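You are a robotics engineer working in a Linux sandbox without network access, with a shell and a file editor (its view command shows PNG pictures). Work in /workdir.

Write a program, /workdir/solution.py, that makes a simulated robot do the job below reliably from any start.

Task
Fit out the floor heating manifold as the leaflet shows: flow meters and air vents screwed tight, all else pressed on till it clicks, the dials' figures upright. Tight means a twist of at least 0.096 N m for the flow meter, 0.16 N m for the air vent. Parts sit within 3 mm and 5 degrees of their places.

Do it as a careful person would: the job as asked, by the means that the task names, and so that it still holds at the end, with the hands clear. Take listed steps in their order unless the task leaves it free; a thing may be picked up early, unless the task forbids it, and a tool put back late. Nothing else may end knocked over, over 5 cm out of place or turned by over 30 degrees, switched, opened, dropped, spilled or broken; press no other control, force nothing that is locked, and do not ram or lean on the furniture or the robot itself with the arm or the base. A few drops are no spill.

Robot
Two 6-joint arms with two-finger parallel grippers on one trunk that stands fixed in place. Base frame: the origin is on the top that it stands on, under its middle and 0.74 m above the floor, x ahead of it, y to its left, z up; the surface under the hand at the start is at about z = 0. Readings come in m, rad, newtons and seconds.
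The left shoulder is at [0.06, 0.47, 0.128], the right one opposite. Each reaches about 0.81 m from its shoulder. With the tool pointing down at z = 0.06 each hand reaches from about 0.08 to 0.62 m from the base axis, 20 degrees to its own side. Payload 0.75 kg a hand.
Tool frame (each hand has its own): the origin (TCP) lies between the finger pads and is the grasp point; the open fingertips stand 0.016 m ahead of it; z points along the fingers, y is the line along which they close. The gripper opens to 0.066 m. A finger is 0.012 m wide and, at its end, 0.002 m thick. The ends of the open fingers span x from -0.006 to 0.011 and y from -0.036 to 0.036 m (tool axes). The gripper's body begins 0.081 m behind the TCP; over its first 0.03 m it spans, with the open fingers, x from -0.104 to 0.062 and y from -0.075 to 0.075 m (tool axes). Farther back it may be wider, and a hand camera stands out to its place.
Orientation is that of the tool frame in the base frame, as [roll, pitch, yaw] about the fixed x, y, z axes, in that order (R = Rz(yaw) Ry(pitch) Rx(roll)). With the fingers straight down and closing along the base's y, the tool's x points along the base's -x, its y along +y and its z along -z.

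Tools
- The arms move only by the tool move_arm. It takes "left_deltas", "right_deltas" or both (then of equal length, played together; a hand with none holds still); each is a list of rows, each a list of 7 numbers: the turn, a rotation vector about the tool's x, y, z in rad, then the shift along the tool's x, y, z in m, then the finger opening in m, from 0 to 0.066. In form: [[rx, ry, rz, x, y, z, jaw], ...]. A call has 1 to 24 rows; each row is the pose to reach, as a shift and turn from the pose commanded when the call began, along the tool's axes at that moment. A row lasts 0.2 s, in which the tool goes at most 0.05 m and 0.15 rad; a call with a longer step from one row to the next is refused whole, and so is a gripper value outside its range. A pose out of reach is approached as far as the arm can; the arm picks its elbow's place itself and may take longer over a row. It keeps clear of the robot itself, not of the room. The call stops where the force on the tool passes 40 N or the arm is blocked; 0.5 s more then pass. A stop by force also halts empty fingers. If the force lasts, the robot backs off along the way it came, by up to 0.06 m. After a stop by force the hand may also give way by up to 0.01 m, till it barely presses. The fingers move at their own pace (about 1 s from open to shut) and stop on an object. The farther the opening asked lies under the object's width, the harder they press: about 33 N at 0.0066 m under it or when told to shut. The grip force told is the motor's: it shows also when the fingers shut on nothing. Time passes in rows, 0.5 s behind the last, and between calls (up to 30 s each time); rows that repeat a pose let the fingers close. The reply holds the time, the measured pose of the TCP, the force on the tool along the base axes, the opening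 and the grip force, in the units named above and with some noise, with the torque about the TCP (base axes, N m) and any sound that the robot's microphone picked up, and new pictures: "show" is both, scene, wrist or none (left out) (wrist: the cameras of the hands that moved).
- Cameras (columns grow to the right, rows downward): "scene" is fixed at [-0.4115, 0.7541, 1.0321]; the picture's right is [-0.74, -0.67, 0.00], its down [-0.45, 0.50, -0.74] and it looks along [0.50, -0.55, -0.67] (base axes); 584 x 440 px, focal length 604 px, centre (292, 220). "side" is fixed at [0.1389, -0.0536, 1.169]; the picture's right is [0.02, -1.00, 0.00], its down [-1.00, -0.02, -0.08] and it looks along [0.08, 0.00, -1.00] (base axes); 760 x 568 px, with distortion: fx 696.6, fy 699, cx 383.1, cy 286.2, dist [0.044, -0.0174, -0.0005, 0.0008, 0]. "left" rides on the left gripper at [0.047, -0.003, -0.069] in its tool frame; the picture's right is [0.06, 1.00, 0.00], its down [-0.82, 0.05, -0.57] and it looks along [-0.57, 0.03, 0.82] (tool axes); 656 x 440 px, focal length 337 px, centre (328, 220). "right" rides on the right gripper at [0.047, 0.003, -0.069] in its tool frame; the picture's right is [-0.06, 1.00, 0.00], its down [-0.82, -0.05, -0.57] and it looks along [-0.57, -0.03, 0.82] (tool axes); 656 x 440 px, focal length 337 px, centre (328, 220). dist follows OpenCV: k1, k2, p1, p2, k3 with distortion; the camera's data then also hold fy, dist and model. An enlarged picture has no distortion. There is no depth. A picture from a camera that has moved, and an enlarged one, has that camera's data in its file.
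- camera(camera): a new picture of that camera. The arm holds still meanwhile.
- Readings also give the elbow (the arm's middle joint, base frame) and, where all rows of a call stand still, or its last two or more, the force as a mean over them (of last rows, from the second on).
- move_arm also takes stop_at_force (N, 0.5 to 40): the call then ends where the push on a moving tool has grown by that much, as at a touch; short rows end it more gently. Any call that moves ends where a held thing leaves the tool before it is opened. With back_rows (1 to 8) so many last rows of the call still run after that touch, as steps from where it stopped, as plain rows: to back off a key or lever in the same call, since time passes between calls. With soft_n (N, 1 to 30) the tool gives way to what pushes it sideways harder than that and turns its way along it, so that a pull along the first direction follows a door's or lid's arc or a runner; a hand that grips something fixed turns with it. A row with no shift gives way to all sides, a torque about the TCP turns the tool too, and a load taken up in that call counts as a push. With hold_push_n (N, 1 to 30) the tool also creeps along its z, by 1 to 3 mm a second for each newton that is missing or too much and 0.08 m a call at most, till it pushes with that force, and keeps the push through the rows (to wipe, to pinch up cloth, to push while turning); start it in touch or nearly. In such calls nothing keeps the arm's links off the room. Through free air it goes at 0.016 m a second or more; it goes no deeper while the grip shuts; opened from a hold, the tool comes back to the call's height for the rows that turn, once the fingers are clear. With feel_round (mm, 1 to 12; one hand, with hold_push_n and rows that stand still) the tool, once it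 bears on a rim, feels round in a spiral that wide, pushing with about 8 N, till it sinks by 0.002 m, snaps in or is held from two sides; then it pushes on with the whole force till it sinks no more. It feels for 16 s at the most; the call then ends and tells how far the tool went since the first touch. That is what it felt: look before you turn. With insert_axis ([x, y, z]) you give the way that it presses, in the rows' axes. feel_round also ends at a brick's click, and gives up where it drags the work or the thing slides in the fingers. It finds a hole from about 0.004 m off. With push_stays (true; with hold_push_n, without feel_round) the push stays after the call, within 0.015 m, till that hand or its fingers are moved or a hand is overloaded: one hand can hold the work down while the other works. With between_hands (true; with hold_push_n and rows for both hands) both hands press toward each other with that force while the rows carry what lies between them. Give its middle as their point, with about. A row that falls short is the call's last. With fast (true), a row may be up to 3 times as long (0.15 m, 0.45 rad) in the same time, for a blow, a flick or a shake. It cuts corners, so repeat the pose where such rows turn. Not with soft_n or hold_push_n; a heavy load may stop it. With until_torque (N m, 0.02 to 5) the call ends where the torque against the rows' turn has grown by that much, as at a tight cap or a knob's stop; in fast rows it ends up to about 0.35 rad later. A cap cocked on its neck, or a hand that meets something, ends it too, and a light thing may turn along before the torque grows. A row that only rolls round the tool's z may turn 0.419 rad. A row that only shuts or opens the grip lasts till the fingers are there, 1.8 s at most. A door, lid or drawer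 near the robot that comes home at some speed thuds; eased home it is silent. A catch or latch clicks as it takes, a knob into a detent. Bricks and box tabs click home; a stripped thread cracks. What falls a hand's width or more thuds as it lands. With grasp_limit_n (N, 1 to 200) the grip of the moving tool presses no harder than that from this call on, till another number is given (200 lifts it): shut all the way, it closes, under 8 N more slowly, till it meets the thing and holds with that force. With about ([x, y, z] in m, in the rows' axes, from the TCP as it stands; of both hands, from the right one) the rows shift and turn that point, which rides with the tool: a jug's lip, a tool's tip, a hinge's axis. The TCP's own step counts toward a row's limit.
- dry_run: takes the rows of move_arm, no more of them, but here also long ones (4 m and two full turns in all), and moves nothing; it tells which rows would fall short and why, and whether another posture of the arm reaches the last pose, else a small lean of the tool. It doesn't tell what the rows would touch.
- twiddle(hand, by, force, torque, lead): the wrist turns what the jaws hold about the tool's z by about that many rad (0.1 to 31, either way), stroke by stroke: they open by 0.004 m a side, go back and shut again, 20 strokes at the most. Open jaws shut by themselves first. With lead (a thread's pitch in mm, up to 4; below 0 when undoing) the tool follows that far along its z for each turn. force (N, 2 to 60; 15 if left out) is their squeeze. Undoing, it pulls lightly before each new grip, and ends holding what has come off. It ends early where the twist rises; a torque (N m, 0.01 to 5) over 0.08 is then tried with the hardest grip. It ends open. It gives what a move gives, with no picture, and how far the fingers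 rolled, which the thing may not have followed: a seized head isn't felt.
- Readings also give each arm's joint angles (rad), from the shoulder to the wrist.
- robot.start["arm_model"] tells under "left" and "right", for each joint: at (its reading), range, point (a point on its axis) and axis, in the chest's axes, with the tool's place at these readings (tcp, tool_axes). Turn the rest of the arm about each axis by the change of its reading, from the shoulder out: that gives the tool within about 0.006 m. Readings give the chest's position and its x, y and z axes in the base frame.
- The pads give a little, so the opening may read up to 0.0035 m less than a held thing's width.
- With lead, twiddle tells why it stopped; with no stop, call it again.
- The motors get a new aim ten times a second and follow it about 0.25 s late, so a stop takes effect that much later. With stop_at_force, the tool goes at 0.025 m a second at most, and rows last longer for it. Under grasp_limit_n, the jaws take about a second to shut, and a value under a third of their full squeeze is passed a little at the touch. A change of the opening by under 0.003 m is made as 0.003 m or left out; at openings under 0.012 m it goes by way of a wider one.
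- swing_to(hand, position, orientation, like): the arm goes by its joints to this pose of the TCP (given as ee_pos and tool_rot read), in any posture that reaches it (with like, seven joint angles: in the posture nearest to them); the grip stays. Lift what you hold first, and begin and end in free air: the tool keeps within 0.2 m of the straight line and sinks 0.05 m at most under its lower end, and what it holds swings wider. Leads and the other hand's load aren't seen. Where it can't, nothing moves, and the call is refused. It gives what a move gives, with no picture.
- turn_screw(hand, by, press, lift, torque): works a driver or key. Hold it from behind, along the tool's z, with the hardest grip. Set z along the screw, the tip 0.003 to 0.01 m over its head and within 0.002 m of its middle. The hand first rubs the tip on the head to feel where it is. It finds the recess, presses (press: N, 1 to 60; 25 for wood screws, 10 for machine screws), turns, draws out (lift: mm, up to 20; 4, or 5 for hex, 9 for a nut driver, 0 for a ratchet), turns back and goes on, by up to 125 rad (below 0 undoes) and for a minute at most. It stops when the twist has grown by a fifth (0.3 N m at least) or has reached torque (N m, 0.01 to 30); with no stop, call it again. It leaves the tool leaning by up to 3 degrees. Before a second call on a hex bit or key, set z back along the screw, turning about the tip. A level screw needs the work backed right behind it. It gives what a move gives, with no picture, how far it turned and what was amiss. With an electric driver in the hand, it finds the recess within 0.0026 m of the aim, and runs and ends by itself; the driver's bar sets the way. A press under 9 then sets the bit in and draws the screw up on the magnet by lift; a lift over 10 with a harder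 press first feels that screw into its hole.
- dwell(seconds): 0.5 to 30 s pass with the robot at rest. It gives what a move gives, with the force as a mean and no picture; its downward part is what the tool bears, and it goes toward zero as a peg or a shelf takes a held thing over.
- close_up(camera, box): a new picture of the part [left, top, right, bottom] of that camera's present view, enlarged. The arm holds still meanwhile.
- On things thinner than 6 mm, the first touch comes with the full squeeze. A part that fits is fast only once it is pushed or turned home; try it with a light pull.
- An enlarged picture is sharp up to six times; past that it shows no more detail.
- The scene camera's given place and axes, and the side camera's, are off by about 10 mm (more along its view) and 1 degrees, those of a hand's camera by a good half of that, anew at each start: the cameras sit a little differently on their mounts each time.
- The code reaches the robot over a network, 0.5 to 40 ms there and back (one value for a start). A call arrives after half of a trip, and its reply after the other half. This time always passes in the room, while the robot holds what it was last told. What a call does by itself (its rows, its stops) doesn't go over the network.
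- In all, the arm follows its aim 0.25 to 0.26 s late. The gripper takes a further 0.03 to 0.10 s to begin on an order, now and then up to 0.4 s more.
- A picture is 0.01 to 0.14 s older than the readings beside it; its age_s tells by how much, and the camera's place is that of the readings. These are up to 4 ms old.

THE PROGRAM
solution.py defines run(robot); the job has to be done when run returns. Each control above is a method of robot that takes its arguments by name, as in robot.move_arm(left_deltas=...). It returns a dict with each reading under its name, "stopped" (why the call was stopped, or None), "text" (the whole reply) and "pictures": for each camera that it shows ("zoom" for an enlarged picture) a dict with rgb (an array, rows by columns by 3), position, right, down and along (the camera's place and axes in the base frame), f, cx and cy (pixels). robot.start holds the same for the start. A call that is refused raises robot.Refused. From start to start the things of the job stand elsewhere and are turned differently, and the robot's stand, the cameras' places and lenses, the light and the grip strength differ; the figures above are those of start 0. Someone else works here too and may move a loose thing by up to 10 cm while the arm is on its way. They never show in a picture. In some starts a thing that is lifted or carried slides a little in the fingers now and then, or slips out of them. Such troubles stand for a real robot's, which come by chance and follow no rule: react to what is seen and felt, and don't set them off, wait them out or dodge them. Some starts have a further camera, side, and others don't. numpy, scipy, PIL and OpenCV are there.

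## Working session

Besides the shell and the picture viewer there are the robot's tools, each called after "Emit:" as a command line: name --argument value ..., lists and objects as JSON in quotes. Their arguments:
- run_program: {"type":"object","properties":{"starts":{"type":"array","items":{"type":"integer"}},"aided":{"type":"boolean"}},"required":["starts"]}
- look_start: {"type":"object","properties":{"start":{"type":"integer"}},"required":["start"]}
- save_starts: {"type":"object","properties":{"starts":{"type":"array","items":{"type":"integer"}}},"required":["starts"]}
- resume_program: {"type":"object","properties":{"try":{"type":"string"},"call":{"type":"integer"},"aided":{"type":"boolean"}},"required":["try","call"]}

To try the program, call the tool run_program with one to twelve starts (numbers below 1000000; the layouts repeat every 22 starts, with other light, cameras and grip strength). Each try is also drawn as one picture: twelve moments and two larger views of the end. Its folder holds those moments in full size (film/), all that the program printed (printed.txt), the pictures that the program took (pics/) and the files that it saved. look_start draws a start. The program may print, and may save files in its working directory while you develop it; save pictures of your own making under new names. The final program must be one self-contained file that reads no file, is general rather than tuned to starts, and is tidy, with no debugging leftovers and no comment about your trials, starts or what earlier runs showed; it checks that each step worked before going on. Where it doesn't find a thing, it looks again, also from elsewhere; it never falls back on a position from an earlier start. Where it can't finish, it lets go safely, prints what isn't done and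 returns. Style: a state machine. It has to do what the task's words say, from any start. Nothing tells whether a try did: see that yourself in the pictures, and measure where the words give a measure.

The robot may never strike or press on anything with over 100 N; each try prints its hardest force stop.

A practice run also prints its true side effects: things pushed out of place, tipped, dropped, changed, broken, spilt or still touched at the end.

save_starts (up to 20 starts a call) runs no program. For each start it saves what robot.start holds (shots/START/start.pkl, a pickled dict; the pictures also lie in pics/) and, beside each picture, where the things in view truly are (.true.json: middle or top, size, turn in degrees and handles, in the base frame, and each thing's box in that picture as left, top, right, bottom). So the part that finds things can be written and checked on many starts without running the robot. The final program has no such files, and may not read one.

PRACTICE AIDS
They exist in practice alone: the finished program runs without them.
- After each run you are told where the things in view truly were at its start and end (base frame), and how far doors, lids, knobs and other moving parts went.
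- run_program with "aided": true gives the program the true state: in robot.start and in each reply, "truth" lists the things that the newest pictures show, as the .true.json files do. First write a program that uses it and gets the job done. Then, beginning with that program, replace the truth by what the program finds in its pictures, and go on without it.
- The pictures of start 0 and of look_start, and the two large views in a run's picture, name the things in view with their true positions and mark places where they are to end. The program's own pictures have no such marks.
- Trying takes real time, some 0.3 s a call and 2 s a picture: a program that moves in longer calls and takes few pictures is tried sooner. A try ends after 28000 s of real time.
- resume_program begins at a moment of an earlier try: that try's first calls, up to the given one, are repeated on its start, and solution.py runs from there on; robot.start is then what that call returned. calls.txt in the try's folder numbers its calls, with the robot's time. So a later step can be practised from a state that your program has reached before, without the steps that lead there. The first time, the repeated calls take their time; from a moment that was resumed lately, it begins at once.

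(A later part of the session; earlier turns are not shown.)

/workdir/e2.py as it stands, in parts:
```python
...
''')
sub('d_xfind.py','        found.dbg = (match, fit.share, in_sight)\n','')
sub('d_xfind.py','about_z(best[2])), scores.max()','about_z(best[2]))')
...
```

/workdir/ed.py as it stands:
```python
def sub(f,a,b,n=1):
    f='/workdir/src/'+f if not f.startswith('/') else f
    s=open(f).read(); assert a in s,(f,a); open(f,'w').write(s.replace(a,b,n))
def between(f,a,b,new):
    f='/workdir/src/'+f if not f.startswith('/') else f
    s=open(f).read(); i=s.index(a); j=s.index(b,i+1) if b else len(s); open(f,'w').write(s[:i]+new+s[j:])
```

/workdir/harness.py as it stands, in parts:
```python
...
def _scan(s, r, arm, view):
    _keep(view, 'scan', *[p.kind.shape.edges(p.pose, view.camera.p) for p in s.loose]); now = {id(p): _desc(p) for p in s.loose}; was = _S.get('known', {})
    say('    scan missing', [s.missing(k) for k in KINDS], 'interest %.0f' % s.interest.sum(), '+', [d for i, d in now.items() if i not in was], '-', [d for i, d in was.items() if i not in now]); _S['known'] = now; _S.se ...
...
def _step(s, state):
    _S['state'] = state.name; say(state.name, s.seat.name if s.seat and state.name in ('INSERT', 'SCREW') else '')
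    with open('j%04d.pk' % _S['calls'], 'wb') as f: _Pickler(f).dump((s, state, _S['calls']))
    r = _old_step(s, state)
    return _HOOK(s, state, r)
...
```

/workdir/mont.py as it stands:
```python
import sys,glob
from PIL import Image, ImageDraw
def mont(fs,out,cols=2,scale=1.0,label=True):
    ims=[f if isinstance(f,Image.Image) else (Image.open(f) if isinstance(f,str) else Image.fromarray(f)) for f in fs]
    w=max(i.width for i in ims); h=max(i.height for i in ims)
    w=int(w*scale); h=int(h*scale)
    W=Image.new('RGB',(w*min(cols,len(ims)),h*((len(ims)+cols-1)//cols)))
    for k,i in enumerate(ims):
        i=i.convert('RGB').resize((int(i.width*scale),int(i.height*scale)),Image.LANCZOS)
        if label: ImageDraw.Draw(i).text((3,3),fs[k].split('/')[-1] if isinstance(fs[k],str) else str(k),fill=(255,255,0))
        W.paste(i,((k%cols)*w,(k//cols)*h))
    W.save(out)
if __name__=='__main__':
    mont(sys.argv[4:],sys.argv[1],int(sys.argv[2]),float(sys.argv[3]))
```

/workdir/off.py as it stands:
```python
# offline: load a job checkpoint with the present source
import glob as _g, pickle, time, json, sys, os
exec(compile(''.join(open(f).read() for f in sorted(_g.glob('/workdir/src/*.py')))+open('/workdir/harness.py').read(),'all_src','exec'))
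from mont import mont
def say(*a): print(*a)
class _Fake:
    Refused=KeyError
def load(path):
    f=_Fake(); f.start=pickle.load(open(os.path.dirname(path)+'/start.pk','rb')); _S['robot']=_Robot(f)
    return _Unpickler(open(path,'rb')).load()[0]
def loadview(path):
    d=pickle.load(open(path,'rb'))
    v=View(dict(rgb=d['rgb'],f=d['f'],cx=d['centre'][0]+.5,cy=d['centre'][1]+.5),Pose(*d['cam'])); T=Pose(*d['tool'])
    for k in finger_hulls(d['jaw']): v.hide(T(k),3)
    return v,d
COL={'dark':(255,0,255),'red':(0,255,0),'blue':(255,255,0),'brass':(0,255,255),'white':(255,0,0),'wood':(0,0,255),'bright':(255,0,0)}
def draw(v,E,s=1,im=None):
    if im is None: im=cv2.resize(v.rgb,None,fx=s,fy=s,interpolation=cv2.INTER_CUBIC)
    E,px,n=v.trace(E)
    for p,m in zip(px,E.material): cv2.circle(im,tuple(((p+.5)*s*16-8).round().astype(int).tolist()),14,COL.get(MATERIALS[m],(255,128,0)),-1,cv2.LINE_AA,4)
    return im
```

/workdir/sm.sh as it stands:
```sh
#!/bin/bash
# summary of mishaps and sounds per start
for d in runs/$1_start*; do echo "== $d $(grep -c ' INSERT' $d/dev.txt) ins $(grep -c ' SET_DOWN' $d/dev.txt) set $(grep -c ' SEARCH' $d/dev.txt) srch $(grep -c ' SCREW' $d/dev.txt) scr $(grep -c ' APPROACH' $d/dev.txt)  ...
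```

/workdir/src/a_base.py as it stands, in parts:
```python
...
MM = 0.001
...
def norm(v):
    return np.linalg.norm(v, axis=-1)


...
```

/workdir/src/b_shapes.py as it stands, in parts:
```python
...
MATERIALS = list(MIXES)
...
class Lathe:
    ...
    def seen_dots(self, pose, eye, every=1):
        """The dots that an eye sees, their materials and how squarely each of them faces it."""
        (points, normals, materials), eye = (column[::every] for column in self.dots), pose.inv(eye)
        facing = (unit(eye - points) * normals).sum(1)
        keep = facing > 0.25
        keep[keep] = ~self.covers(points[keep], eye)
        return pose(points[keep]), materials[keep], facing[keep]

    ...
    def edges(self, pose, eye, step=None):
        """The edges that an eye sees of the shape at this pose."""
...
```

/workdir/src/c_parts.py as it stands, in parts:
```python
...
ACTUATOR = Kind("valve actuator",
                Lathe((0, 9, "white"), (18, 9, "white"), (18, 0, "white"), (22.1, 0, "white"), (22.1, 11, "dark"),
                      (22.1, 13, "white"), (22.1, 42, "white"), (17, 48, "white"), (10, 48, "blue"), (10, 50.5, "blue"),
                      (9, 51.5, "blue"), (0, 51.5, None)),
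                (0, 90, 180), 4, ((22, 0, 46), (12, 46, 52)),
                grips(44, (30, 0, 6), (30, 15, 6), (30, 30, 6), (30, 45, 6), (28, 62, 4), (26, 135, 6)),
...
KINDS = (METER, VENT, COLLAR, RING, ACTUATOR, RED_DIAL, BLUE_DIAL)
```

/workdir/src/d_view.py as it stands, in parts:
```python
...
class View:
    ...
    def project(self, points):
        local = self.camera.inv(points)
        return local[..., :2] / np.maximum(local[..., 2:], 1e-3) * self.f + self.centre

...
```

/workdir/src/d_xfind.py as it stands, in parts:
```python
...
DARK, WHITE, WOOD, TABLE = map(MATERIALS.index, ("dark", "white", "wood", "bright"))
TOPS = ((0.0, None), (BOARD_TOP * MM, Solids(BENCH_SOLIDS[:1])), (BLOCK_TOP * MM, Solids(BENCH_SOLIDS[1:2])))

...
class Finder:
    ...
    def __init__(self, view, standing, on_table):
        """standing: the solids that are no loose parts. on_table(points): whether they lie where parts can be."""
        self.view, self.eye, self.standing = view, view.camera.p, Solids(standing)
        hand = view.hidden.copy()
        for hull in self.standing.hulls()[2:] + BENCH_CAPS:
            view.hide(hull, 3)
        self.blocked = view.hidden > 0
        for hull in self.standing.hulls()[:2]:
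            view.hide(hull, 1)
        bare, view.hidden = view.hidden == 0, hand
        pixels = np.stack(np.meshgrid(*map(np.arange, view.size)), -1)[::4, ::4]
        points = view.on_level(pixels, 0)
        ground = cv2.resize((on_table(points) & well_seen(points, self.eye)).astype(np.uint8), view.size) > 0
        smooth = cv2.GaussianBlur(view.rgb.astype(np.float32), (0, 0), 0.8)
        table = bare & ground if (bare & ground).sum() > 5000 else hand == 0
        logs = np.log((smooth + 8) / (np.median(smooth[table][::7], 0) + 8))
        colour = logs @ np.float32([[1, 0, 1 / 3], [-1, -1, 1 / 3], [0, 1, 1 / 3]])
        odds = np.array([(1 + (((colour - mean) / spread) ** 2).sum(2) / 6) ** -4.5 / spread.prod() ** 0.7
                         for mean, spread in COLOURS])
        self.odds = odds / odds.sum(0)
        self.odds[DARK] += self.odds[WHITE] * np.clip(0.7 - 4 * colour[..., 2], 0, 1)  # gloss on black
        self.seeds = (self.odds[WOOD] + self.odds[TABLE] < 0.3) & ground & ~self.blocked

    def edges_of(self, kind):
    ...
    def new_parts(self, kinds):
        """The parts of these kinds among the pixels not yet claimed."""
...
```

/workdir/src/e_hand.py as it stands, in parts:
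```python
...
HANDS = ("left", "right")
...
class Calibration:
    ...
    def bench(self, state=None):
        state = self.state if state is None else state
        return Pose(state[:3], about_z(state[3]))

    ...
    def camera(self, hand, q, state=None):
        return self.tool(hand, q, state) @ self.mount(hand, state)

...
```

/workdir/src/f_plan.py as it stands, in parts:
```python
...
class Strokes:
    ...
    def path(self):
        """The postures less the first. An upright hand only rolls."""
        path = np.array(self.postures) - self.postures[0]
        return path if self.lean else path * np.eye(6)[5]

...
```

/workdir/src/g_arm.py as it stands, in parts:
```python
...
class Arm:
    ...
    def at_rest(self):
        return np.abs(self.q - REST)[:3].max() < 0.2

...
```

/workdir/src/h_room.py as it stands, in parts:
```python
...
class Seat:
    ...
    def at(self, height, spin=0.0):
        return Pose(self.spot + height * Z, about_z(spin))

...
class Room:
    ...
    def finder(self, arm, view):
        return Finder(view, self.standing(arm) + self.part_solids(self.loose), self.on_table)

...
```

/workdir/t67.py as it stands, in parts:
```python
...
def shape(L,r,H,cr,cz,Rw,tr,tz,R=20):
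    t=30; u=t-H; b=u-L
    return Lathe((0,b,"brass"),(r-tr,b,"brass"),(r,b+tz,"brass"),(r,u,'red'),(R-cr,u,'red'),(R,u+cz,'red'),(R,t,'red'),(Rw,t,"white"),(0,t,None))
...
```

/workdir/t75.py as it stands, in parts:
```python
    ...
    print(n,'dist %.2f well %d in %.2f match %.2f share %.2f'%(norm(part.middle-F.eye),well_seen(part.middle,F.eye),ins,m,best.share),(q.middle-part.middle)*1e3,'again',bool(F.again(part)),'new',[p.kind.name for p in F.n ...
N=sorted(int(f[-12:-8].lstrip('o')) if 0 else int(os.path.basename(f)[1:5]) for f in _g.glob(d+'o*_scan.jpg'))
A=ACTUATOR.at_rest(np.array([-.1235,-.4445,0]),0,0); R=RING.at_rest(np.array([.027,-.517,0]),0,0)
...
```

```bash
cd /workdir && cat > t78.py <<'EOF'
exec(open('off.py').read())
d='runs/035_start12/'
job=load(d+'j1277.pk'); room=job.room
A=ACTUATOR.at_rest(np.array([-.1235,-.4445,0]),0,0)
for n in (1280,1283,1304):
    v,D=loadview(d+'v%04d.pk'%n); arm=[a for a in room.arms if a.hand==D['hand']][0]; F=room.finder(arm,v)
    pts,mat,ar=A.kind.shape.seen_dots(A.pose,F.eye); px=v.project(pts); o=v.at(F.odds.transpose(1,2,0),px)
    side=(mat==WHITE)&(pts[:,2]<.042)
    print(n,MATERIALS,(o[side]*ar[side,None]).sum(0)/ar[side].sum()*100, 'side share %.2f'%(ar[side].sum()/ar.sum()))
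EOF
python3 t78.py; cat t36.py | head -40
```

```text
1280 ['dark', 'red', 'blue', 'brass', 'white', 'wood', 'bright'] [21.6  5.4  0.5  7.7  7.9 23.8 39.7] side share 0.52
1283 ['dark', 'red', 'blue', 'brass', 'white', 'wood', 'bright'] [11.8  0.2  0.1  0.3  4.9  1.5 85.4] side share 0.47
1304 ['dark', 'red', 'blue', 'brass', 'white', 'wood', 'bright'] [21.5  0.1  0.1  0.2 19.4  1.1 74.9] side share 0.42
exec(open('off.py').read())
# crops: start:call:x,y
out=[]
for a in sys.argv[2:]:
    s,c,xy=a.split(':'); run='runs/%s_start%s'%(sys.argv[1],s)
    job=load(run+'/world.pk'); room=job.room
    v,d=loadview(run+'/v%04d.pk'%int(c)); arm=room.arms[HANDS.index(d['hand'])]
    for a_,q in zip(room.arms,d['other']): a_.q=q
    room.loose=[]; parts=room.finder(arm,v).new_parts(KINDS)
    P=np.r_[[float(t) for t in xy.split(',')],15]*MM
    px=v.project(P); r=int(0.055*v.f/norm(P-v.camera.p)); S=4
    im=cv2.resize(v.rgb,None,fx=S,fy=S,interpolation=cv2.INTER_CUBIC)
    for p in parts: draw(v,p.kind.shape.edges(p.pose,v.camera.p,3*MM),S,im)
    im=np.pad(im,((600,600),(600,600),(0,0))); u,w=(px*S+600).astype(int)
    out.append(cv2.resize(im[w-r*S:w+r*S,u-r*S:u+r*S],(300,300),interpolation=cv2.INTER_AREA))
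    print(a,[(_desc(p),'%.2f'%p.merit) for p in parts if norm(p.middle-P)<0.04])
mont(out,'v/a.png',6,1)
```

```bash
cd /workdir && cat > /tmp/e6.py <<'EOF'
exec(open('/workdir/ed.py').read())
sub('d_xfind.py','''  # gloss on black
''','''  # gloss on black
        self.odds[WHITE] += MIRRORED * self.odds[TABLE]
''')
sub('d_xfind.py','''TOPS = (''','''MIRRORED = 0.3  # how well the table's colour passes for a white side, which mirrors it
TOPS = (''')
EOF
python3 /tmp/e6.py; cat > t79.py <<'EOF'
exec(open('off.py').read())
def say(*a): pass
out=[]; stat=collections.Counter()
for s in sys.argv[2:]:
    d='runs/035_start%s/'%s
    J=sorted(int(os.path.basename(f)[1:5]) for f in _g.glob(d+'j*.pk'))
    N=sorted(int(os.path.basename(f)[1:5]) for f in _g.glob(d+'o*_scan.jpg'))
    for n in N[1::4]:
        if not os.path.exists(d+'v%04d.pk'%n): continue
        job=load(d+'j%04d.pk'%min([j for j in J if j>=n] or [J[-1]])); room=job.room
        v,D=loadview(d+'v%04d.pk'%n); arm=room.arms[HANDS.index(D['hand'])]
        for a_,q in zip(room.arms,D['other']): a_.q=q
        res=[]
        for MIRRORED in (0,0.3):
            res.append(room.finder(arm,v).new_parts(KINDS))
        for k in (0,1):
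            for p in res[k]:
                stat[k]+=1
                if not any(o.kind is p.kind and norm(o.middle-p.middle)<.006 and abs(o.tilt-p.tilt)<.1 for o in res[1-k]):
                    px=v.project(p.middle); r=int(0.055*v.f/norm(p.middle-v.camera.p)); S=3
                    im=draw(v,p.kind.shape.edges(p.pose,v.camera.p,3*MM),S)
                    im=np.pad(im,((900,900),(900,900),(0,0))); u,w=(px*S+900).astype(int)
                    im=cv2.resize(im[w-r*S:w+r*S,u-r*S:u+r*S],(200,200),interpolation=cv2.INTER_AREA)
                    cv2.putText(im,'%s %s:%d %.2f %s'%('ON'[k],s,n,p.merit,p.kind.name[:6]),(2,12),0,.42,(255,255,0),1); out.append(im)
print(stat); pickle.dump(out,open('/tmp/o%s.pk'%sys.argv[1],'wb'))
EOF
(timeout 550 python3 t79.py a 12 13 14 15 16 17 &  timeout 550 python3 t79.py b 18 19 20 21 7 1; wait) ; python3 -c "
import pickle;from mont import mont
o=pickle.load(open('/tmp/oa.pk','rb'))+pickle.load(open('/tmp/ob.pk','rb'));print(len(o));mont(o,'v/a.png',8,1)"
```

```text
Counter({0: 92, 1: 92})
Counter({0: 121, 1: 121})
6
```

View /workdir/v/a.png

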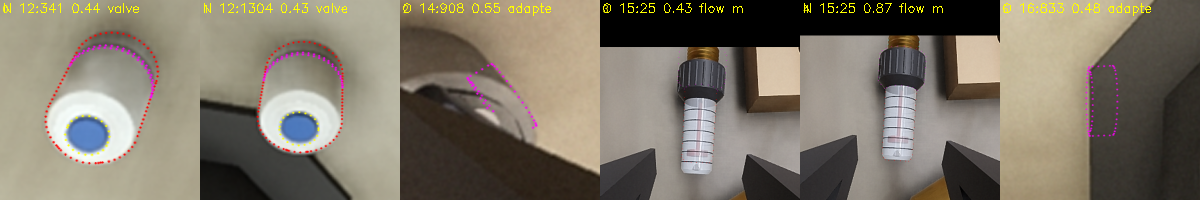

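```bash
cd /workdir && grep -n -B22 -A12 "Could not lay" runs/035_start16/dev.txt | cut -c1-210; echo ------; grep -n -B22 -A12 "Could not lay" runs/035_start19/dev.txt | cut -c1-210
```

```text
988-1991 #1484 RELEASE 
989-1994 #1487 CHECK 
990-1995 #1489     look l 0.84 338 [-0.  -0.  -0.  -0.   0.1  0.1]
991-1995 #1489     seated red dial on the flow bar True 0.86 177 [-0.1  0.9  0.  -0.1 -0.  -1.4]
992-1995 #1489     dial 0.4
993-1995 #1489 PLAN 
994-1995 #1489   pick ('left', 'blue dial [-111.  357.   18.] tilt 0 d6.0', 'lean -0 w40 ', 'spin 310', 'score 6.0')
995-1995 #1489 APPROACH 
996-1998 #1492     look l 0.99 174 [ 0.  -0.3  0.2  2.4  1.   1.1]
997-1998 #1492     scan missing [0, 0, 0, 0, 0, 0, 0] interest 27 + [] - ['red dial [-162.  -46.   18.] tilt 0 d0.9']
998-1998 #1492     dial None
999-1998 #1492 GRASP 
1000-2002 #1495     look l 0.98 119 [ 0.  -0.   0.   0.6  0.3  0.2]
1001-2006 #1498       line z 34.0 [-0.7  0.9  0.5] F [0.4 0.  2.3]
1002-2009 #1502     look l 1.00 101 [-0.  -0.   0.   0.2  0.   0.1]
1003-2009 #1502     held True 0.92/0.94 113 slid [-0.3 -0.7  0.   0.4 -0.2 -0.2] mid [ 0.5 -0.1 16. ] lean 1.7 -0.6 jaw 38.4
1004-2009 #1502     dial None
1005-2009 #1502 CARRY 
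1006-2009 #1502 SET_DOWN 
1007-2014 #1505     look l free
1008-2014 #1505     held True 0.93/0.96 114 slid [ 0.6  0.1  0.  -0.   0.3 -0.1] mid [ 0.4 -0.  16.1] lean 1.9 -0.8 jaw 38.4
1009-2014 #1505     dial -64.7
1010:2014 #1505 !! Could not lay the part on the table for another grip: a pose is out of reach.
1011-2014 #1505 RECOVER 
1012-2016 #1508     look l free
1013-2016 #1508     held True 0.96/0.97 114 slid [  -1.1    2.8 -171.4   -0.2    0.6   -0.1] mid [ 0.4 -0.1 16. ] lean 2.0 -0.8 jaw 38.4
1014-2016 #1508     dial -64.9
1015-2016 #1508 CARRY 
1016-2016 #1508 SET_DOWN 
1017-2022 #1511     look l free
1018-2022 #1511     held True 0.96/0.98 113 slid [  -0.1    0.  -164.5    0.2   -0.2   -0.1] mid [ 0.4 -0.1 16.1] lean 1.9 -0.8 jaw 38.4
1019-2022 #1511     dial 169.9
1020-2025 #1513       line z 33.0 [-0.1  0.3 -0.2] F [ 0.9 -0.5  0.9]
1021-2029 #1518     look l free
1022-2029 #1518     scan missing [0, 0, 0, 0, 0, 0, 0] interest 27 + ['blue dial [-162.  -51.   18.] tilt 0 d1.0'] - ['blue dial [-110.  356.   18.] tilt 0 d0.9']
------
730-1397 #1053 RELEASE 
731-1400 #1056 CHECK 
732-1401 #1058     look l 0.75 580 [ 0.  -0.   0.  -0.3 -0.   0.2]
733-1401 #1058     seated red dial on the flow bar True 0.89 177 [ 1.3 -0.2 -0.  -0.2 -0.6 -0.7]
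734-1401 #1058     dial 0.3
735-1401 #1058 PLAN 
736-1401 #1058   pick ('right', 'blue dial [115.  89.  18.] tilt 0 d2.1', 'lean -37 w40 relay', 'spin 140', 'score -2.5')
737-1401 #1058 APPROACH 
738-1411 #1062     look r 0.81 354 [-0.2 -0.  -0.   0.   0.1  0.6]
739-1411 #1062     scan missing [0, -1, 0, 0, 0, 0, 0] interest 84 + [] - ['red dial [  1. 426.  18.] tilt 0 d0.9']
740-1411 #1062     dial None
741-1411 #1062 GRASP 
742-1414 #1065     look r 0.90 197 [-0.   0.  -0.  -0.1 -0.2 -0.2]
743-1417 #1068       line z 37.1 [ 0.7  0.  -2.1] F [1.8 0.9 1. ]
744-1421 #1072     look r 0.82 216 [-0.1  0.  -0.   0.1 -0.1  0.1]
745-1421 #1072     held True 0.78/0.79 169 slid [ 0.1 -0.2 -0.3  0.   0.1 -0. ] mid [ 2.2  3.  22.7] lean -35.3 -19.1 jaw 39.9
746-1421 #1072     dial None
747-1421 #1072 SET_DOWN 
748-1421 #1072     route pace 0.6 4
749-1431 #1076     look r free
750-1431 #1076     held True 0.78/0.80 170 slid [ 0.2  0.1 -0.1 -0.1  0.  -0. ] mid [ 2.1  3.1 22.7] lean -35.6 -18.5 jaw 39.9
751-1431 #1076     dial 18.5
752:1431 #1076 !! Could not lay the part on the table for another grip: a pose is out of reach.
753-1431 #1076 RECOVER 
754-1433 #1079     look r free
755-1433 #1079     held True 0.83/0.82 170 slid [ -0.2   0.5 -61.6  -0.1   0.   -0. ] mid [ 2.1  3.1 22.8] lean -35.6 -18.6 jaw 39.9
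756-1433 #1079     dial 18.7
757-1433 #1079 SET_DOWN 
758-1435 #1082     look r free
759-1435 #1082     held True 0.79/0.80 170 slid [  0.1   0.3 -61.5  -0.1   0.1  -0. ] mid [ 2.1  3.1 22.7] lean -35.6 -18.5 jaw 39.9
760-1435 #1082     dial 20.0
761-1438 #1084       line z 36.6 [ 0.3 -0.9 -0.7] F [ 0.3 -0.6  2.5]
762-1442 #1089     look r free
763-1442 #1089     scan missing [0, -1, 0, 0, 0, 0, 0] interest 84 + ['blue dial [-233.  125.   18.] tilt 0 d1.0'] - ['blue dial [116.  89.  18.] tilt 0 d0.9']
764-1442 #1089 PLAN 
```

```bash
cd /workdir && ./sm.sh 035 150 8; grep -n "SET_DOWN\|pick\|INSERT\|!!" runs/035_start16/dev.txt | cut -c1-170
```

```text
== runs/035_start1 25 ins 4 set 3 srch 6 scr 26 appr 32 sinks 14 snaps 88 free
1186 #879 !! Could not press the part till it clicks: stopped: stopped in row 5 (right hand): the force on the tool passed its limit at 40 N (the read
1236 #925 !! Could not press the part till it clicks: stopped: stopped in row 3 (right hand): the force on the tool passed its limit at 42 N (the read
1281 #967 !! Could not press the part till it clicks: stopped: stopped in row 2 (right hand): the force on the tool passed its limit at 41 N (the read
== runs/035_start12 21 ins 6 set 48 srch 6 scr 35 appr 40 sinks 14 snaps 120 free
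== runs/035_start13 20 ins 2 set 10 srch 6 scr 26 appr 29 sinks 14 snaps 85 free
== runs/035_start14 20 ins 5 set 16 srch 6 scr 27 appr 27 sinks 14 snaps 94 free
== runs/035_start15 7 ins 82 set 1 srch 4 scr 91 appr 11 sinks 3 snaps 440 free
727 #537       ! move_arm ['heard: thud', 'stopped in row 12 (right hand): the held thing left the tool; the commanded pose is now the measured one']
727 #537 !! Could not bring the part over its seat: stopped: stopped in row 12 (right hand): the held thing left the tool; the commanded pose is now t
== runs/035_start16 24 ins 10 set 20 srch 6 scr 39 appr 44 sinks 14 snaps 137 free
2014 #1505 !! Could not lay the part on the table for another grip: a pose is out of reach.
== runs/035_start17 21 ins 7 set 14 srch 6 scr 29 appr 29 sinks 15 snaps 112 free
== runs/035_start18 20 ins 9 set 12 srch 6 scr 34 appr 27 sinks 14 snaps 117 free
== runs/035_start19 20 ins 3 set 9 srch 6 scr 24 appr 27 sinks 14 snaps 76 free
1431 #1076 !! Could not lay the part on the table for another grip: a pose is out of reach.
== runs/035_start20 21 ins 5 set 3 srch 6 scr 30 appr 28 sinks 14 snaps 91 free
== runs/035_start21 20 ins 3 set 5 srch 6 scr 30 appr 26 sinks 14 snaps 90 free
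== runs/035_start7 20 ins 6 set 6 srch 6 scr 30 appr 33 sinks 14 snaps 104 free
54 #36       ! move_arm ['heard: thud', 'stopped in row 9 (left hand): the held thing left the tool; the commanded pose is now the measured one']
54 #36 !! Could not bring the part over its seat: stopped: stopped in row 9 (left hand): the held thing left the tool; the commanded pose is now the m
1128 #877 !! Could not take the part: the part is not in the grip.
15:27 #22   pick ('left', 'flow meter [186. 207.  11.] tilt 96 d6.3', 'lean 72 w16 ', 'spin 180', 'score 5.1')
27:57 #39 INSERT flow meter 4
41:141 #100 INSERT flow meter 4
81:238 #171   pick ('left', 'flow meter [110. 189.  11.] tilt 96 d5.5', 'lean -0 w62 relay', 'spin 100', 'score 2.0')
90:256 #185 SET_DOWN 
97:272 #196   pick ('right', 'flow meter [-160.   72.   11.] tilt 96 d0.9', 'lean 85 w16 ', 'spin 190', 'score 3.9')
109:297 #213 INSERT flow meter 1
114:321 #231 INSERT flow meter 1
119:343 #250 INSERT flow meter 1
124:361 #266 SET_DOWN 
131:376 #277   pick ('right', 'flow meter [-159.   77.   11.] tilt 96 d0.8', 'lean 85 w16 ', 'spin 190', 'score 3.9')
143:395 #293 INSERT flow meter 1
183:495 #365   pick ('right', 'flow meter [119. -45.  11.] tilt 96 d7.5', 'lean -110 w16 relay', 'spin 20', 'score 0.0')
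192:517 #381 SET_DOWN 
199:532 #392   pick ('right', 'flow meter [-210.  -70.   11.] tilt 96 d0.8', 'lean 72 w16 ', 'spin 180', 'score 5.2')
211:557 #409 INSERT flow meter 2
251:708 #509   pick None
256:716 #513   pick None
261:726 #517   pick ('left', 'flow meter [210. 398.  11.] tilt 96 d5.2', 'lean 72 w16 ', 'spin 180', 'score 1.6')
266:731 #520   pick ('left', 'flow meter [209. 400.  11.] tilt 96 d0.9', 'lean -72 w16 relay', 'spin 0', 'score 5.9')
275:748 #535 SET_DOWN 
282:760 #545   pick ('left', 'flow meter [-209.  127.   11.] tilt 96 d0.9', 'lean 60 w16 ', 'spin 180', 'score 2.3')
294:779 #560 INSERT flow meter 3
332:879 #634   pick ('right', 'locking collar [-150.  -11.    8.] tilt 0 d5.2', 'lean -0 w33 ', 'spin 120', 'score 4.9')
344:901 #650 INSERT locking collar 2
358:926 #673   pick ('right', 'locking collar [ 250. -301.    8.] tilt 0 d8.5', 'lean -0 w33 ', 'spin 20', 'score 5.0')
371:946 #688 INSERT locking collar 3
384:966 #708   pick ('left', 'locking collar [175.  25.   8.] tilt 0 d11.9', 'lean -15 w33 ', 'spin 310', 'score 6.0')
396:986 #725 INSERT locking collar 1
409:1007 #745   pick None
414:1013 #749   pick None
419:1022 #753   pick None
424:1027 #756   pick None
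429:1036 #760   pick None
434:1043 #763   pick None
439:1053 #767   pick None
444:1062 #771   pick None
449:1070 #774   pick None
454:1076 #777   pick None
459:1085 #780   pick None
464:1094 #784   pick None
469:1102 #788   pick ('right', 'locking collar [ -76. -666.   16.] tilt 90 d6.6', 'lean 42 w33 ', 'spin 180', 'score 1.0')
476:1112 #795   pick ('right', 'locking collar [-121. -666.   16.] tilt 90 d5.9', 'lean 50 w33 relay', 'spin 200', 'score -0.4')
483:1119 #802   pick ('right', 'locking collar [-191. -666.   16.] tilt 90 d5.2', 'lean -90 w0 SHOVE [ 0. 48.  0.]', 'spin 0', 'score 1.0')
488:1124 #805   pick ('right', 'locking collar [ -30. -666.   16.] tilt 90 d7.5', 'lean 30 w33 ', 'spin 190', 'score 2.7')
495:1134 #812   pick None
500:1137 #815   pick None
505:1142 #818   pick None
510:1149 #821   pick ('right', 'locking collar [-115. -664.   16.] tilt 90 d6.8', 'lean 60 w33 ', 'spin 180', 'score 2.9')
515:1156 #824   pick None
520:1161 #827   pick None
525:1167 #830   pick None
530:1172 #833   pick ('right', 'locking collar [  -7. -522.    8.] tilt 0 d9.3', 'lean -0 w33 ', 'spin 340', 'score 5.0')
542:1195 #849 INSERT locking collar 4
555:1222 #874   pick ('left', 'air vent [-167.  270.   15.] tilt 90 d5.2', 'lean -60 w30 ', 'spin 0', 'score 4.4')
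567:1248 #894 INSERT air vent on the flow bar
605:1352 #969   pick ('left', 'air vent [143. 416.  15.] tilt 90 d3.0', 'lean -60 w30 ', 'spin 0', 'score 5.2')
617:1375 #985 INSERT air vent on the return bar
655:1472 #1057   pick ('right', 'adapter ring [  63. -258.    6.] tilt 0 d5.2', 'lean -0 w36 ', 'spin 30', 'score 3.2')
667:1489 #1073 INSERT adapter ring 1
682:1518 #1095   pick ('right', 'adapter ring [ 131. -333.    6.] tilt 0 d4.0', 'lean -0 w36 ', 'spin 20', 'score 3.9')
694:1536 #1110 INSERT adapter ring 2
708:1559 #1131   pick ('right', 'adapter ring [ 228. -401.    6.] tilt 0 d7.0', 'lean -0 w36 ', 'spin 0', 'score 3.7')
720:1578 #1146 INSERT adapter ring 3
734:1600 #1166   pick ('right', 'adapter ring [-193. -301.    6.] tilt 0 d14.2', 'lean -15 w36 ', 'spin 220', 'score 3.2')
746:1621 #1183 INSERT adapter ring 4
759:1635 #1197   pick ('right', 'valve actuator [ -33. -322.   26.] tilt 0 d9.3', 'lean -0 w44 ', 'spin 30', 'score 6.0')
771:1655 #1215 INSERT valve actuator 2
785:1671 #1230   pick ('right', 'valve actuator [-171. -151.   26.] tilt 0 d5.0', 'lean -0 w44 ', 'spin 80', 'score 6.0')
797:1690 #1248 INSERT valve actuator 3
810:1706 #1265   pick ('right', 'valve actuator [ 146. -246.   26.] tilt 0 d1.2', 'lean -0 w44 ', 'spin 30', 'score 5.9')
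822:1726 #1282 INSERT valve actuator 4
836:1750 #1302   pick ('right', 'valve actuator [ 151. -155.   26.] tilt 0 d2.2', 'lean -15 w44 ', 'spin 20', 'score 5.9')
849:1769 #1318 INSERT valve actuator 1
864:1798 #1342   pick ('left', 'red dial [145.  94.  18.] tilt 0 d5.2', 'lean -0 w40 ', 'spin 320', 'score 6.0')
870:1806 #1346   pick ('left', 'red dial [146.  94.  18.] tilt 0 d0.9', 'lean -0 w40 ', 'spin 180', 'score 5.7')
881:1821 #1361 SET_DOWN 
889:1837 #1372   pick ('left', 'red dial [-159.   30.   18.] tilt 0 d0.9', 'lean -0 w40 ', 'spin 0', 'score 3.4')
895:1843 #1375   pick ('left', 'red dial [-161.   28.   18.] tilt 0 d0.9', 'lean -15 w40 ', 'spin 90', 'score 3.7')
906:1858 #1387 SET_DOWN 
914:1870 #1397   pick ('left', 'red dial [-160.   27.   18.] tilt 0 d0.9', 'lean -15 w40 ', 'spin 340', 'score 4.8')
920:1876 #1400   pick ('left', 'red dial [-159.   25.   18.] tilt 0 d0.9', 'lean -0 w40 ', 'spin 70', 'score 1.5')
931:1895 #1415 SET_DOWN 
939:1907 #1425   pick ('left', 'red dial [-160.   25.   18.] tilt 0 d1.0', 'lean -15 w40 ', 'spin 70', 'score 3.2')
945:1911 #1428   pick ('right', 'red dial [-159.   24.   18.] tilt 0 d0.9', 'lean -15 w40 relay', 'spin 150', 'score 2.5')
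955:1936 #1444 SET_DOWN 
963:1950 #1454   pick ('left', 'red dial [-161.  -49.   18.] tilt 0 d0.7', 'lean -0 w40 ', 'spin 0', 'score 5.8')
977:1978 #1473 INSERT red dial on the flow bar
994:1995 #1489   pick ('left', 'blue dial [-111.  357.   18.] tilt 0 d6.0', 'lean -0 w40 ', 'spin 310', 'score 6.0')
1006:2009 #1502 SET_DOWN 
1010:2014 #1505 !! Could not lay the part on the table for another grip: a pose is out of reach.
1016:2016 #1508 SET_DOWN 
1024:2029 #1518   pick ('left', 'blue dial [-162.  -51.   18.] tilt 0 d1.0', 'lean -0 w40 ', 'spin 130', 'score 5.6')
1038:2054 #1537 INSERT blue dial on the return bar
```

```bash
cd /workdir && sed -n 97,150p runs/035_start16/dev.txt | cut -c1-200; sed -n 862,985p runs/035_start16/dev.txt | grep -v "look [lr]" | cut -c1-200; cd runs/035_start16; ls o07[89]* o08[0-3]*
```

```text
272 #196   pick ('right', 'flow meter [-160.   72.   11.] tilt 96 d0.9', 'lean 85 w16 ', 'spin 190', 'score 3.9')
272 #196 APPROACH 
281 #200     look r free
281 #200     scan missing [1, 1, 1, 3, 0, 0, 1] interest 711 + [] - []
281 #200 GRASP 
284 #203     look r free
286 #205       line z 19.8 [ 0.7 -0.8 -0.4] F [0.4 0.4 2.5]
290 #209     look r free
290 #209     held True 1.00/1.00 73 slid [ 0.2  0.2 -0.1  0.   0.1  0. ] mid [-7.4  0.  10.4] lean 85.0 0.7 jaw 14.2
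290 #209 CARRY 
297 #213     look r 0.73 147 [-0.4  0.1  0.6 -3.1 -2.8 -2.5]
297 #213     held True 0.42/0.72 87 slid [ 0.  0. -0. -0. -0.  0.] mid [-16.2   0.2  21.2] lean 89.3 1.3 jaw 14.2
297 #213 INSERT flow meter 1
299 #216     look r 0.91 125 [ 0.   0.1  0.1 -0.5 -0.5 -0.4]
299 #216     held True 0.71/0.78 72 slid [ 6.3  6.4  0.2  3.7 -2.9  9.6] mid [-16.2   0.1  21.3] lean 89.2 1.1 jaw 14.2
308 #222       sink off [3.2 3.8] rim +0.0 depth 8.0 at [3.4 3.7] F [ 5.2  5.4 -3. ]
319 #229       sink off [-3.2 -3.8] rim +0.0 depth 7.8 at [-2.5 -4.1] F [-5.4 -4.5  1. ]
321 #231 INSERT flow meter 1
328 #237     look r free
328 #237     held True 0.70/0.80 74 slid [ 6.2  6.3  0.2  3.7 -3.   9.6] mid [-16.2   0.2  21.3] lean 89.2 1.1 jaw 14.2
335 #243       sink off [3.2 3.8] rim +0.0 depth 8.6 at [3.5 3.5] F [ 5.   4.6 -3.6]
341 #248       sink off [-3.2 -3.8] rim +0.0 depth 6.7 at [-3.  -3.6] F [-6.7 -5.4  0.8]
343 #250 INSERT flow meter 1
346 #254     look r 0.92 128 [ 0.   0.1  0.1 -0.3 -0.1 -0. ]
346 #254     held True 0.70/0.64 96 slid [-3.2 -6.2  0.   3.6 -1.9 -0. ] mid [-16.2   0.1  21.3] lean 89.2 1.1 jaw 14.2
354 #260       sink off [3.2 3.8] rim +0.0 depth 7.9 at [2.7 3.9] F [-6.7 -6.   0.9]
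359 #264       sink off [-3.2 -3.8] rim +0.0 depth 7.6 at [-3.6 -3.2] F [-5.9 -4.7  1.2]
361 #266 SET_DOWN 
369 #270     look r free
369 #270     held True 0.57/0.97 75 slid [-0. -0.  0.  0.  0. -0.] mid [-7.4  0.1 11.9] lean 81.6 0.3 jaw 14.2
372 #272       line z 20.1 [0.6 0.2 0.6] F [ 1.1 -0.2  7.6]
376 #277     look r free
376 #277     scan missing [1, 1, 1, 3, 0, 0, 1] interest 711 + ['flow meter [-159.   77.   11.] tilt 96 d0.8'] - ['flow meter [-164.   72.   11.] tilt 96 d0.8']
376 #277 PLAN 
376 #277   pick ('right', 'flow meter [-159.   77.   11.] tilt 96 d0.8', 'lean 85 w16 ', 'spin 190', 'score 3.9')
376 #277 APPROACH 
379 #280     look r free
379 #280     scan missing [1, 1, 1, 3, 0, 0, 1] interest 711 + [] - []
379 #280 GRASP 
382 #283     look r free
384 #285       line z 19.8 [-0.4  0.4 -1.7] F [0.7 0.7 1.6]
387 #289     look r free
387 #289     held True 0.96/0.97 75 slid [ 0.1  0.1  0.  -0.   0.   0. ] mid [-6.2  0.3  8. ] lean 85.3 -0.7 jaw 14.2
387 #289 CARRY 
395 #293     look r 0.91 148 [-0.1  0.2  0.1 -0.6 -0.9 -0.7]
395 #293     held True 0.56/0.70 83 slid [-1.4 -1.4 -0.  -5.7  4.3 -8.9] mid [-6.   0.2  8.5] lean 85.3 -0.5 jaw 14.2
395 #293 INSERT flow meter 1
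398 #297     look r 0.92 165 [-0.   0.1  0.  -0.3 -0.1 -0.4]
398 #297     held True 0.44/0.73 73 slid [-0.  0.  0.  0.  0.  0.] mid [-5.8  0.3  8.7] lean 80.1 0.3 jaw 14.2
405 #302       sink off [3.2 3.8] rim +0.0 depth -0.2 at [2.5 4.2] F [-6.9 -6.6  3.7]
415 #308       sink off [0. 0.] rim +0.2 depth 0.3 at [0.4 0.9] F [0.3 0.4 0.9]
424 #315       sink off [-1.   0.8] rim +0.2 depth 2.6 at [-0.8  0.7] F [ 0.7 -0.2  2.8]
426 #316       press 16 z 110.1 [ 0.1 -0.  -0.3  0.8 -0.8 -2.3] F [-5.5 -5.9 14.7]
427 #318     look r 0.89 268 [-0.   0.1 -0.  -0.5  0.  -0.4]
1798 #1342     seated valve actuator 1 True 0.64 195 [ 0.3  0.1  0.  -0.1 -0.4  1.8]
1798 #1342 PLAN 
1798 #1342   pick ('left', 'red dial [145.  94.  18.] tilt 0 d5.2', 'lean -0 w40 ', 'spin 320', 'score 6.0')
1798 #1342 APPROACH 
1806 #1346     scan missing [0, 0, 0, 0, 0, 0, 0] interest 28 + [] - ['valve actuator [ 151. -154.   26.] tilt 0 d0.7']
1806 #1346     dial -138.2
1806 #1346 PLAN 
1806 #1346   pick ('left', 'red dial [146.  94.  18.] tilt 0 d0.9', 'lean -0 w40 ', 'spin 180', 'score 5.7')
1806 #1346 APPROACH 
1810 #1349     scan missing [0, 0, 0, 0, 0, 0, 0] interest 27 + [] - []
1810 #1349 GRASP 
1818 #1357       line z 34.0 [-0.1  1.5 -0.6] F [1.  0.2 2.4]
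1821 #1361     held True 0.75/0.86 115 slid [-3.8 -0.3  7.   0.  -1.7  0.5] mid [ 1.6 -0.  15.4] lean -0.8 0.3 jaw 38.6
1821 #1361     dial None
1821 #1361 CARRY 
1821 #1361 SET_DOWN 
1831 #1365     held True 0.82/0.90 115 slid [ 3.7  1.1  6.9 -0.3  1.6  0.5] mid [ 1.6 -0.1 15.3] lean -1.1 0.3 jaw 38.6
1831 #1365     dial None
1833 #1367       line z 32.4 [ 1.3  2.3 -3. ] F [ 0.7 -0.9  1.3]
1837 #1372     scan missing [0, 0, 0, 0, 0, 0, 0] interest 27 + ['red dial [-159.   30.   18.] tilt 0 d0.9'] - ['red dial [146.  93.  18.] tilt 0 d0.9']
1837 #1372 PLAN 
1837 #1372   pick ('left', 'red dial [-159.   30.   18.] tilt 0 d0.9', 'lean -0 w40 ', 'spin 0', 'score 3.4')
1837 #1372 APPROACH 
1843 #1375     scan missing [0, 0, 0, 0, 0, 0, 0] interest 27 + [] - []
1843 #1375     dial 48.3
1843 #1375 PLAN 
1843 #1375   pick ('left', 'red dial [-161.   28.   18.] tilt 0 d0.9', 'lean -15 w40 ', 'spin 90', 'score 3.7')
1843 #1375 APPROACH 
1850 #1378     scan missing [0, 0, 0, 0, 0, 0, 0] interest 27 + [] - []
1850 #1378 GRASP 
1856 #1383       line z 34.3 [-1.6  0.9 -0.3] F [-0.4 -0.7  1. ]
1858 #1387     held True 0.90/0.91 123 slid [ 0.4 -0.8  5.8  0.4  0.2  0.1] mid [ 4.3  0.  19.3] lean -17.0 0.1 jaw 38.6
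1858 #1387     dial None
1858 #1387 CARRY 
1858 #1387 SET_DOWN 
1864 #1390     held True 0.88/0.87 119 slid [ 0.4  0.4  0.  -0.2  0.2  0.1] mid [ 4.4 -0.  19.4] lean -17.2 0.3 jaw 38.6
1864 #1390     dial None
1866 #1392       line z 36.8 [ 0.4  0.1 -1.3] F [0.  0.3 2.3]
1870 #1397     scan missing [0, 0, 0, 0, 0, 0, 0] interest 27 + ['red dial [-160.   27.   18.] tilt 0 d0.9'] - ['red dial [-158.   28.   18.] tilt 0 d0.8']
1870 #1397 PLAN 
1870 #1397   pick ('left', 'red dial [-160.   27.   18.] tilt 0 d0.9', 'lean -15 w40 ', 'spin 340', 'score 4.8')
1870 #1397 APPROACH 
1876 #1400     scan missing [0, 0, 0, 0, 0, 0, 0] interest 27 + [] - []
1876 #1400     dial 158.9
1876 #1400 PLAN 
1876 #1400   pick ('left', 'red dial [-159.   25.   18.] tilt 0 d0.9', 'lean -0 w40 ', 'spin 70', 'score 1.5')
1876 #1400 APPROACH 
1881 #1403     scan missing [0, 0, 0, 0, 0, 0, 0] interest 27 + [] - []
1881 #1403 GRASP 
1891 #1411       line z 34.0 [-1.5  1.4 -0.4] F [-0.2  0.1  1.2]
1895 #1415     held True 0.90/0.97 121 slid [ 0.  -1.8 -0.1  0.8  0.1  0.2] mid [ 0.2  0.  20.2] lean -2.0 0.0 jaw 38.6
1895 #1415     dial None
1895 #1415 CARRY 
1895 #1415 SET_DOWN 
1900 #1418     held True 0.91/0.97 121 slid [-1.5  0.2 -0.   0.  -0.7  0.1] mid [ 0.2  0.  20.2] lean -2.4 -0.1 jaw 38.6
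1900 #1418     dial None
1903 #1420       line z 37.2 [-0.8 -0.3  0.5] F [-1.2  0.   1. ]
1907 #1425     scan missing [0, 0, 0, 0, 0, 0, 0] interest 27 + ['red dial [-160.   25.   18.] tilt 0 d1.0'] - ['red dial [-160.   26.   18.] tilt 0 d0.9']
1907 #1425 PLAN 
1907 #1425   pick ('left', 'red dial [-160.   25.   18.] tilt 0 d1.0', 'lean -15 w40 ', 'spin 70', 'score 3.2')
1907 #1425 APPROACH 
1911 #1428     scan missing [0, 0, 0, 0, 0, 0, 0] interest 27 + [] - []
1911 #1428     dial 68.2
1911 #1428 PLAN 
1911 #1428   pick ('right', 'red dial [-159.   24.   18.] tilt 0 d0.9', 'lean -15 w40 relay', 'spin 150', 'score 2.5')
1911 #1428 APPROACH 
1924 #1432     scan missing [0, 0, 0, 0, 0, 0, 0] interest 27 + [] - []
1924 #1432 GRASP 
1933 #1440       line z 34.3 [-0.8  0.2 -1.7] F [-0.1  0.5  2.1]
1936 #1444     held True 0.85/0.86 113 slid [ 0.1 -0.4 -0.   0.3  0.2  0.2] mid [ 4.3  0.1 14.4] lean -16.7 -0.4 jaw 38.2
1936 #1444     dial 67.6
1936 #1444 SET_DOWN 
1943 #1447     held True 0.81/0.81 112 slid [-0.1  0.6 -2.  -0.3 -0.1  0.1] mid [ 4.4  0.1 14.4] lean -16.9 -0.6 jaw 38.2
1943 #1447     dial -69.8
1946 #1449       line z 32.0 [-0.8  0.5 -0. ] F [ 0.6 -2.6  8.6]
1950 #1454     scan missing [0, 0, 0, 0, 0, 0, 0] interest 27 + ['red dial [-161.  -49.   18.] tilt 0 d0.7'] - ['red dial [-161.   25.   18.] tilt 0 d0.8']
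1950 #1454 PLAN 
1950 #1454   pick ('left', 'red dial [-161.  -49.   18.] tilt 0 d0.7', 'lean -0 w40 ', 'spin 0', 'score 5.8')
1950 #1454 APPROACH 
1960 #1458     scan missing [0, 0, 0, 0, 0, 0, 0] interest 27 + [] - []
1960 #1458 GRASP 
1969 #1466       line z 34.0 [ 0.3  0.2 -1.6] F [ 0.1 -0.9  1.6]
1973 #1470     held True 0.97/0.97 120 slid [ 0.5  0.1 -0.  -0.1  0.3  0.1] mid [-0.4 -0.  18.9] lean -1.8 0.1 jaw 38.6
1973 #1470     dial -69.9
1973 #1470 CARRY 
1978 #1473     held True 0.95/0.94 121 slid [ 0.8 -0.2 -6.2  0.3  0.4 -0.3] mid [-0.5 -0.  19. ] lean -1.9 -0.0 jaw 38.6
1978 #1473     dial 0.3
1978 #1473 INSERT red dial on the flow bar
1980 #1476     held True 0.91/0.91 121 slid [ 0.9 -0.3 -6.1  0.4  0.4 -0.3] mid [-0.6 -0.  19.1] lean -1.9 0.0 jaw 38.6
1980 #1476     dial -0.1
1985 #1480       sink off [0. 0.] rim +0.0 depth 6.8 at [0.2 0.2] F [ 1.  -1.1  4.3]
1985 #1480 PRESS 
1986 #1481       press 18 z 114.4 [-0.1 -0.1  0.2 -0.1  0.2 -2.8] F [ 4.5 -6.2  6.6]
1988 #1482       press 30 z 111.6 [ 0.2  0.1  0.3  0.6 -0.1 -5.5] F [ 2.5 -2.7 13.2]
1989 #1483       press 42 z 106.1 [ 0.1  0.2  0.3  0.  -0.1 -3. ] F [ 4.5 -5.2 19.9]
o0780_scan.jpg
o0784_scan.jpg
o0788_scan.jpg
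o0791_scan.jpg
o0798_scan.jpg
o0805_scan.jpg
o0808_scan.jpg
o0815_scan.jpg
o0818_scan.jpg
o0821_scan.jpg
o0824_scan.jpg
o0827_scan.jpg
o0830_scan.jpg
o0833_scan.jpg
o0836_scan.jpg
```

```bash
cd /workdir && python3 mont.py v/a.png 3 0.8 runs/035_start16/o0209_held.jpg runs/035_start16/o0213_held.jpg runs/035_start16/o0216_held.jpg runs/035_start16/o0293_held.jpg runs/035_start16/o0297_held.jpg runs/035_start16/o1361_held.jpg runs/035_start16/o1415_held.jpg runs/035_start16/o0788_scan.jpg runs/035_start16/o0805_scan.jpg
```

```text
(no output)
```

View /workdir/v/a.png

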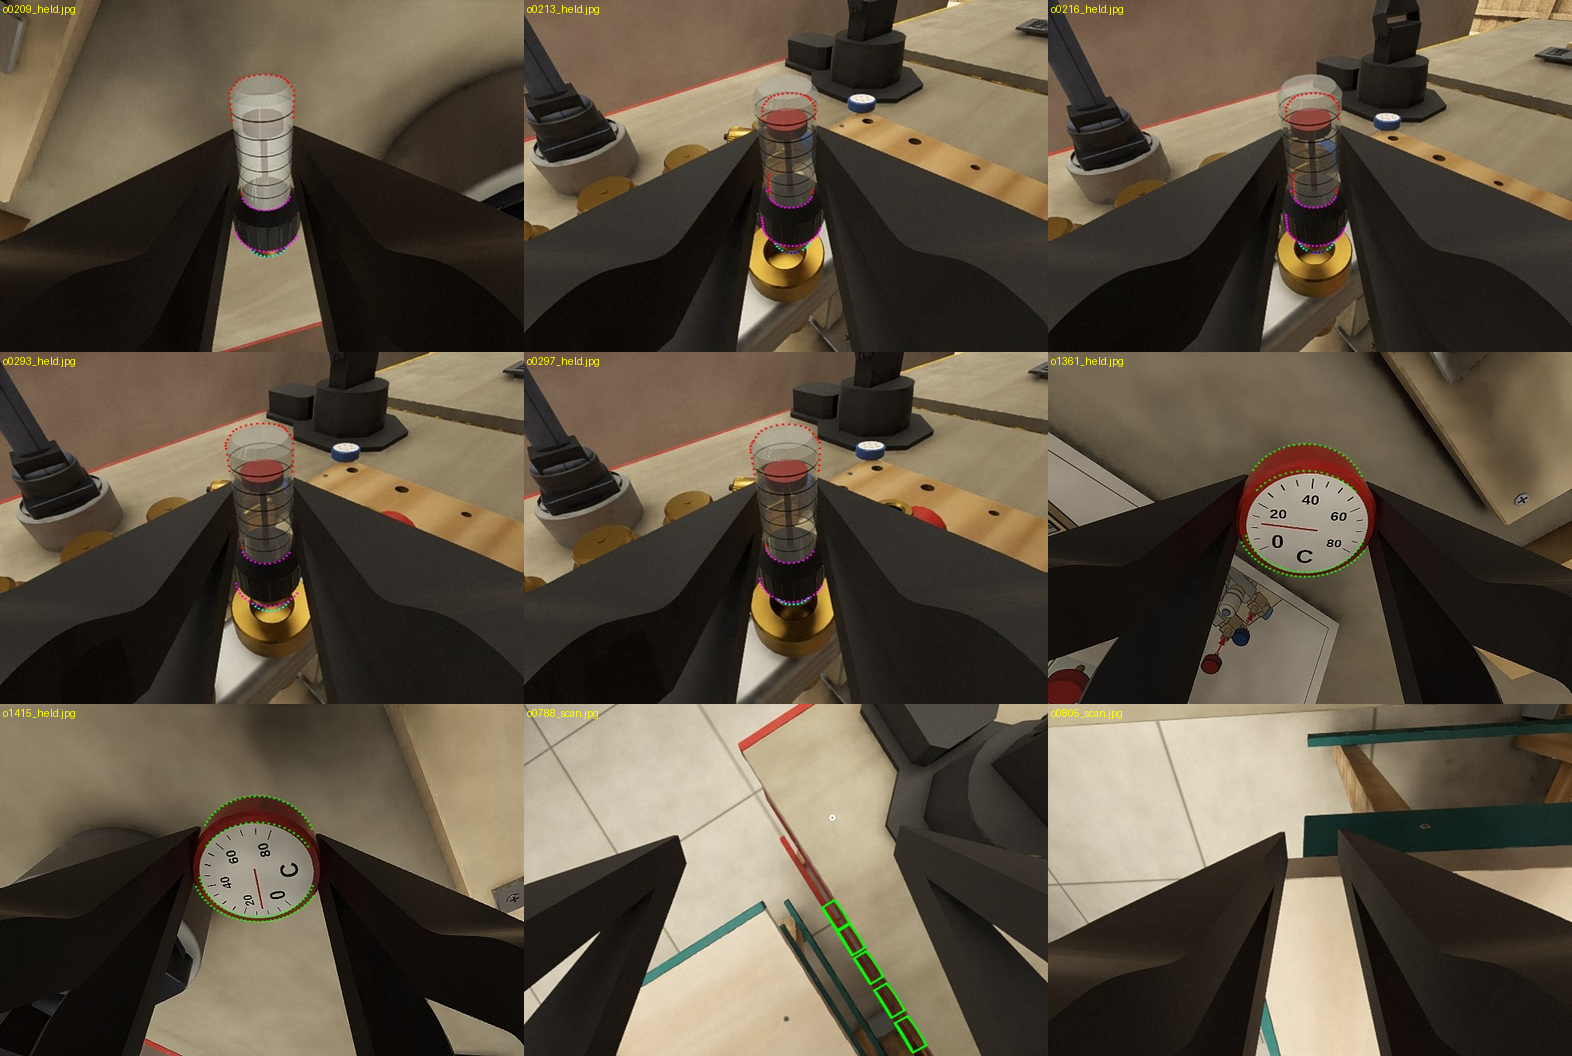

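```bash
cd /workdir && cat > t80.py <<'EOF'
exec(open('off.py').read())
import glob
for s in range(22):
    T={}
    for f in glob.glob('shots/%d/pics/*.true.json'%s):
        j=json.load(open(f))
        for t in (j if isinstance(j,list) else j.get('things',j)):
            T[t['name']]=t
    if s==0: print({k:v for k,v in list(T.items())[:3]}, list(T))
    P=np.array([t.get('middle',t.get('top')) for n,t in T.items() if any(k in n for k in ('meter','collar','ring','actuator','dial','vent'))])
    print(s,len(P),P.min(0)[:2].round(3).tolist(),P.max(0)[:2].round(3).tolist())
job=load('runs/035_start16/j0788.pk'); B=job.room.calibration.bench(); print(B(np.array([[-.076,-.666,0],[-.191,-.666,0],[-.007,-.522,0]]))*1e3)
EOF
python3 t80.py
```

```text
{'flow meter': {'name': 'flow meter', 'centre': [0.397, 0.083, 0.011], 'size': [0.024, 0.024, 0.062], 'yaw': -25.0, 'tilt': 96, 'foot_top_z': [-0.009, 0.031], 'box': [93, 128, 157, 166]}, 'locking collar': {'name': 'locking collar', 'centre': [0.301, -0.264, 0.008], 'size': [0.033, 0.033, 0.016], 'yaw': 27.0, 'tilt': 0, 'foot_top_z': [0.0, 0.016]}, 'adapter ring': {'name': 'adapter ring', 'centre': [0.159, -0.309, 0.006], 'size': [0.036, 0.036, 0.012], 'yaw': -172.0, 'tilt': 0, 'foot_top_z': [0.0, 0.012]}} ['flow meter', 'locking collar', 'adapter ring', 'valve actuator']Traceback (most recent call last):
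  File "/workdir/t80.py", line 11, in <module>
    print(s,len(P),P.min(0)[:2].round(3).tolist(),P.max(0)[:2].round(3).tolist())
                   ~~~~~^^^
    return umr_minimum(a, axis, None, out, keepdims, initial, where)
TypeError: '<=' not supported between instances of 'NoneType' and 'NoneType'
```

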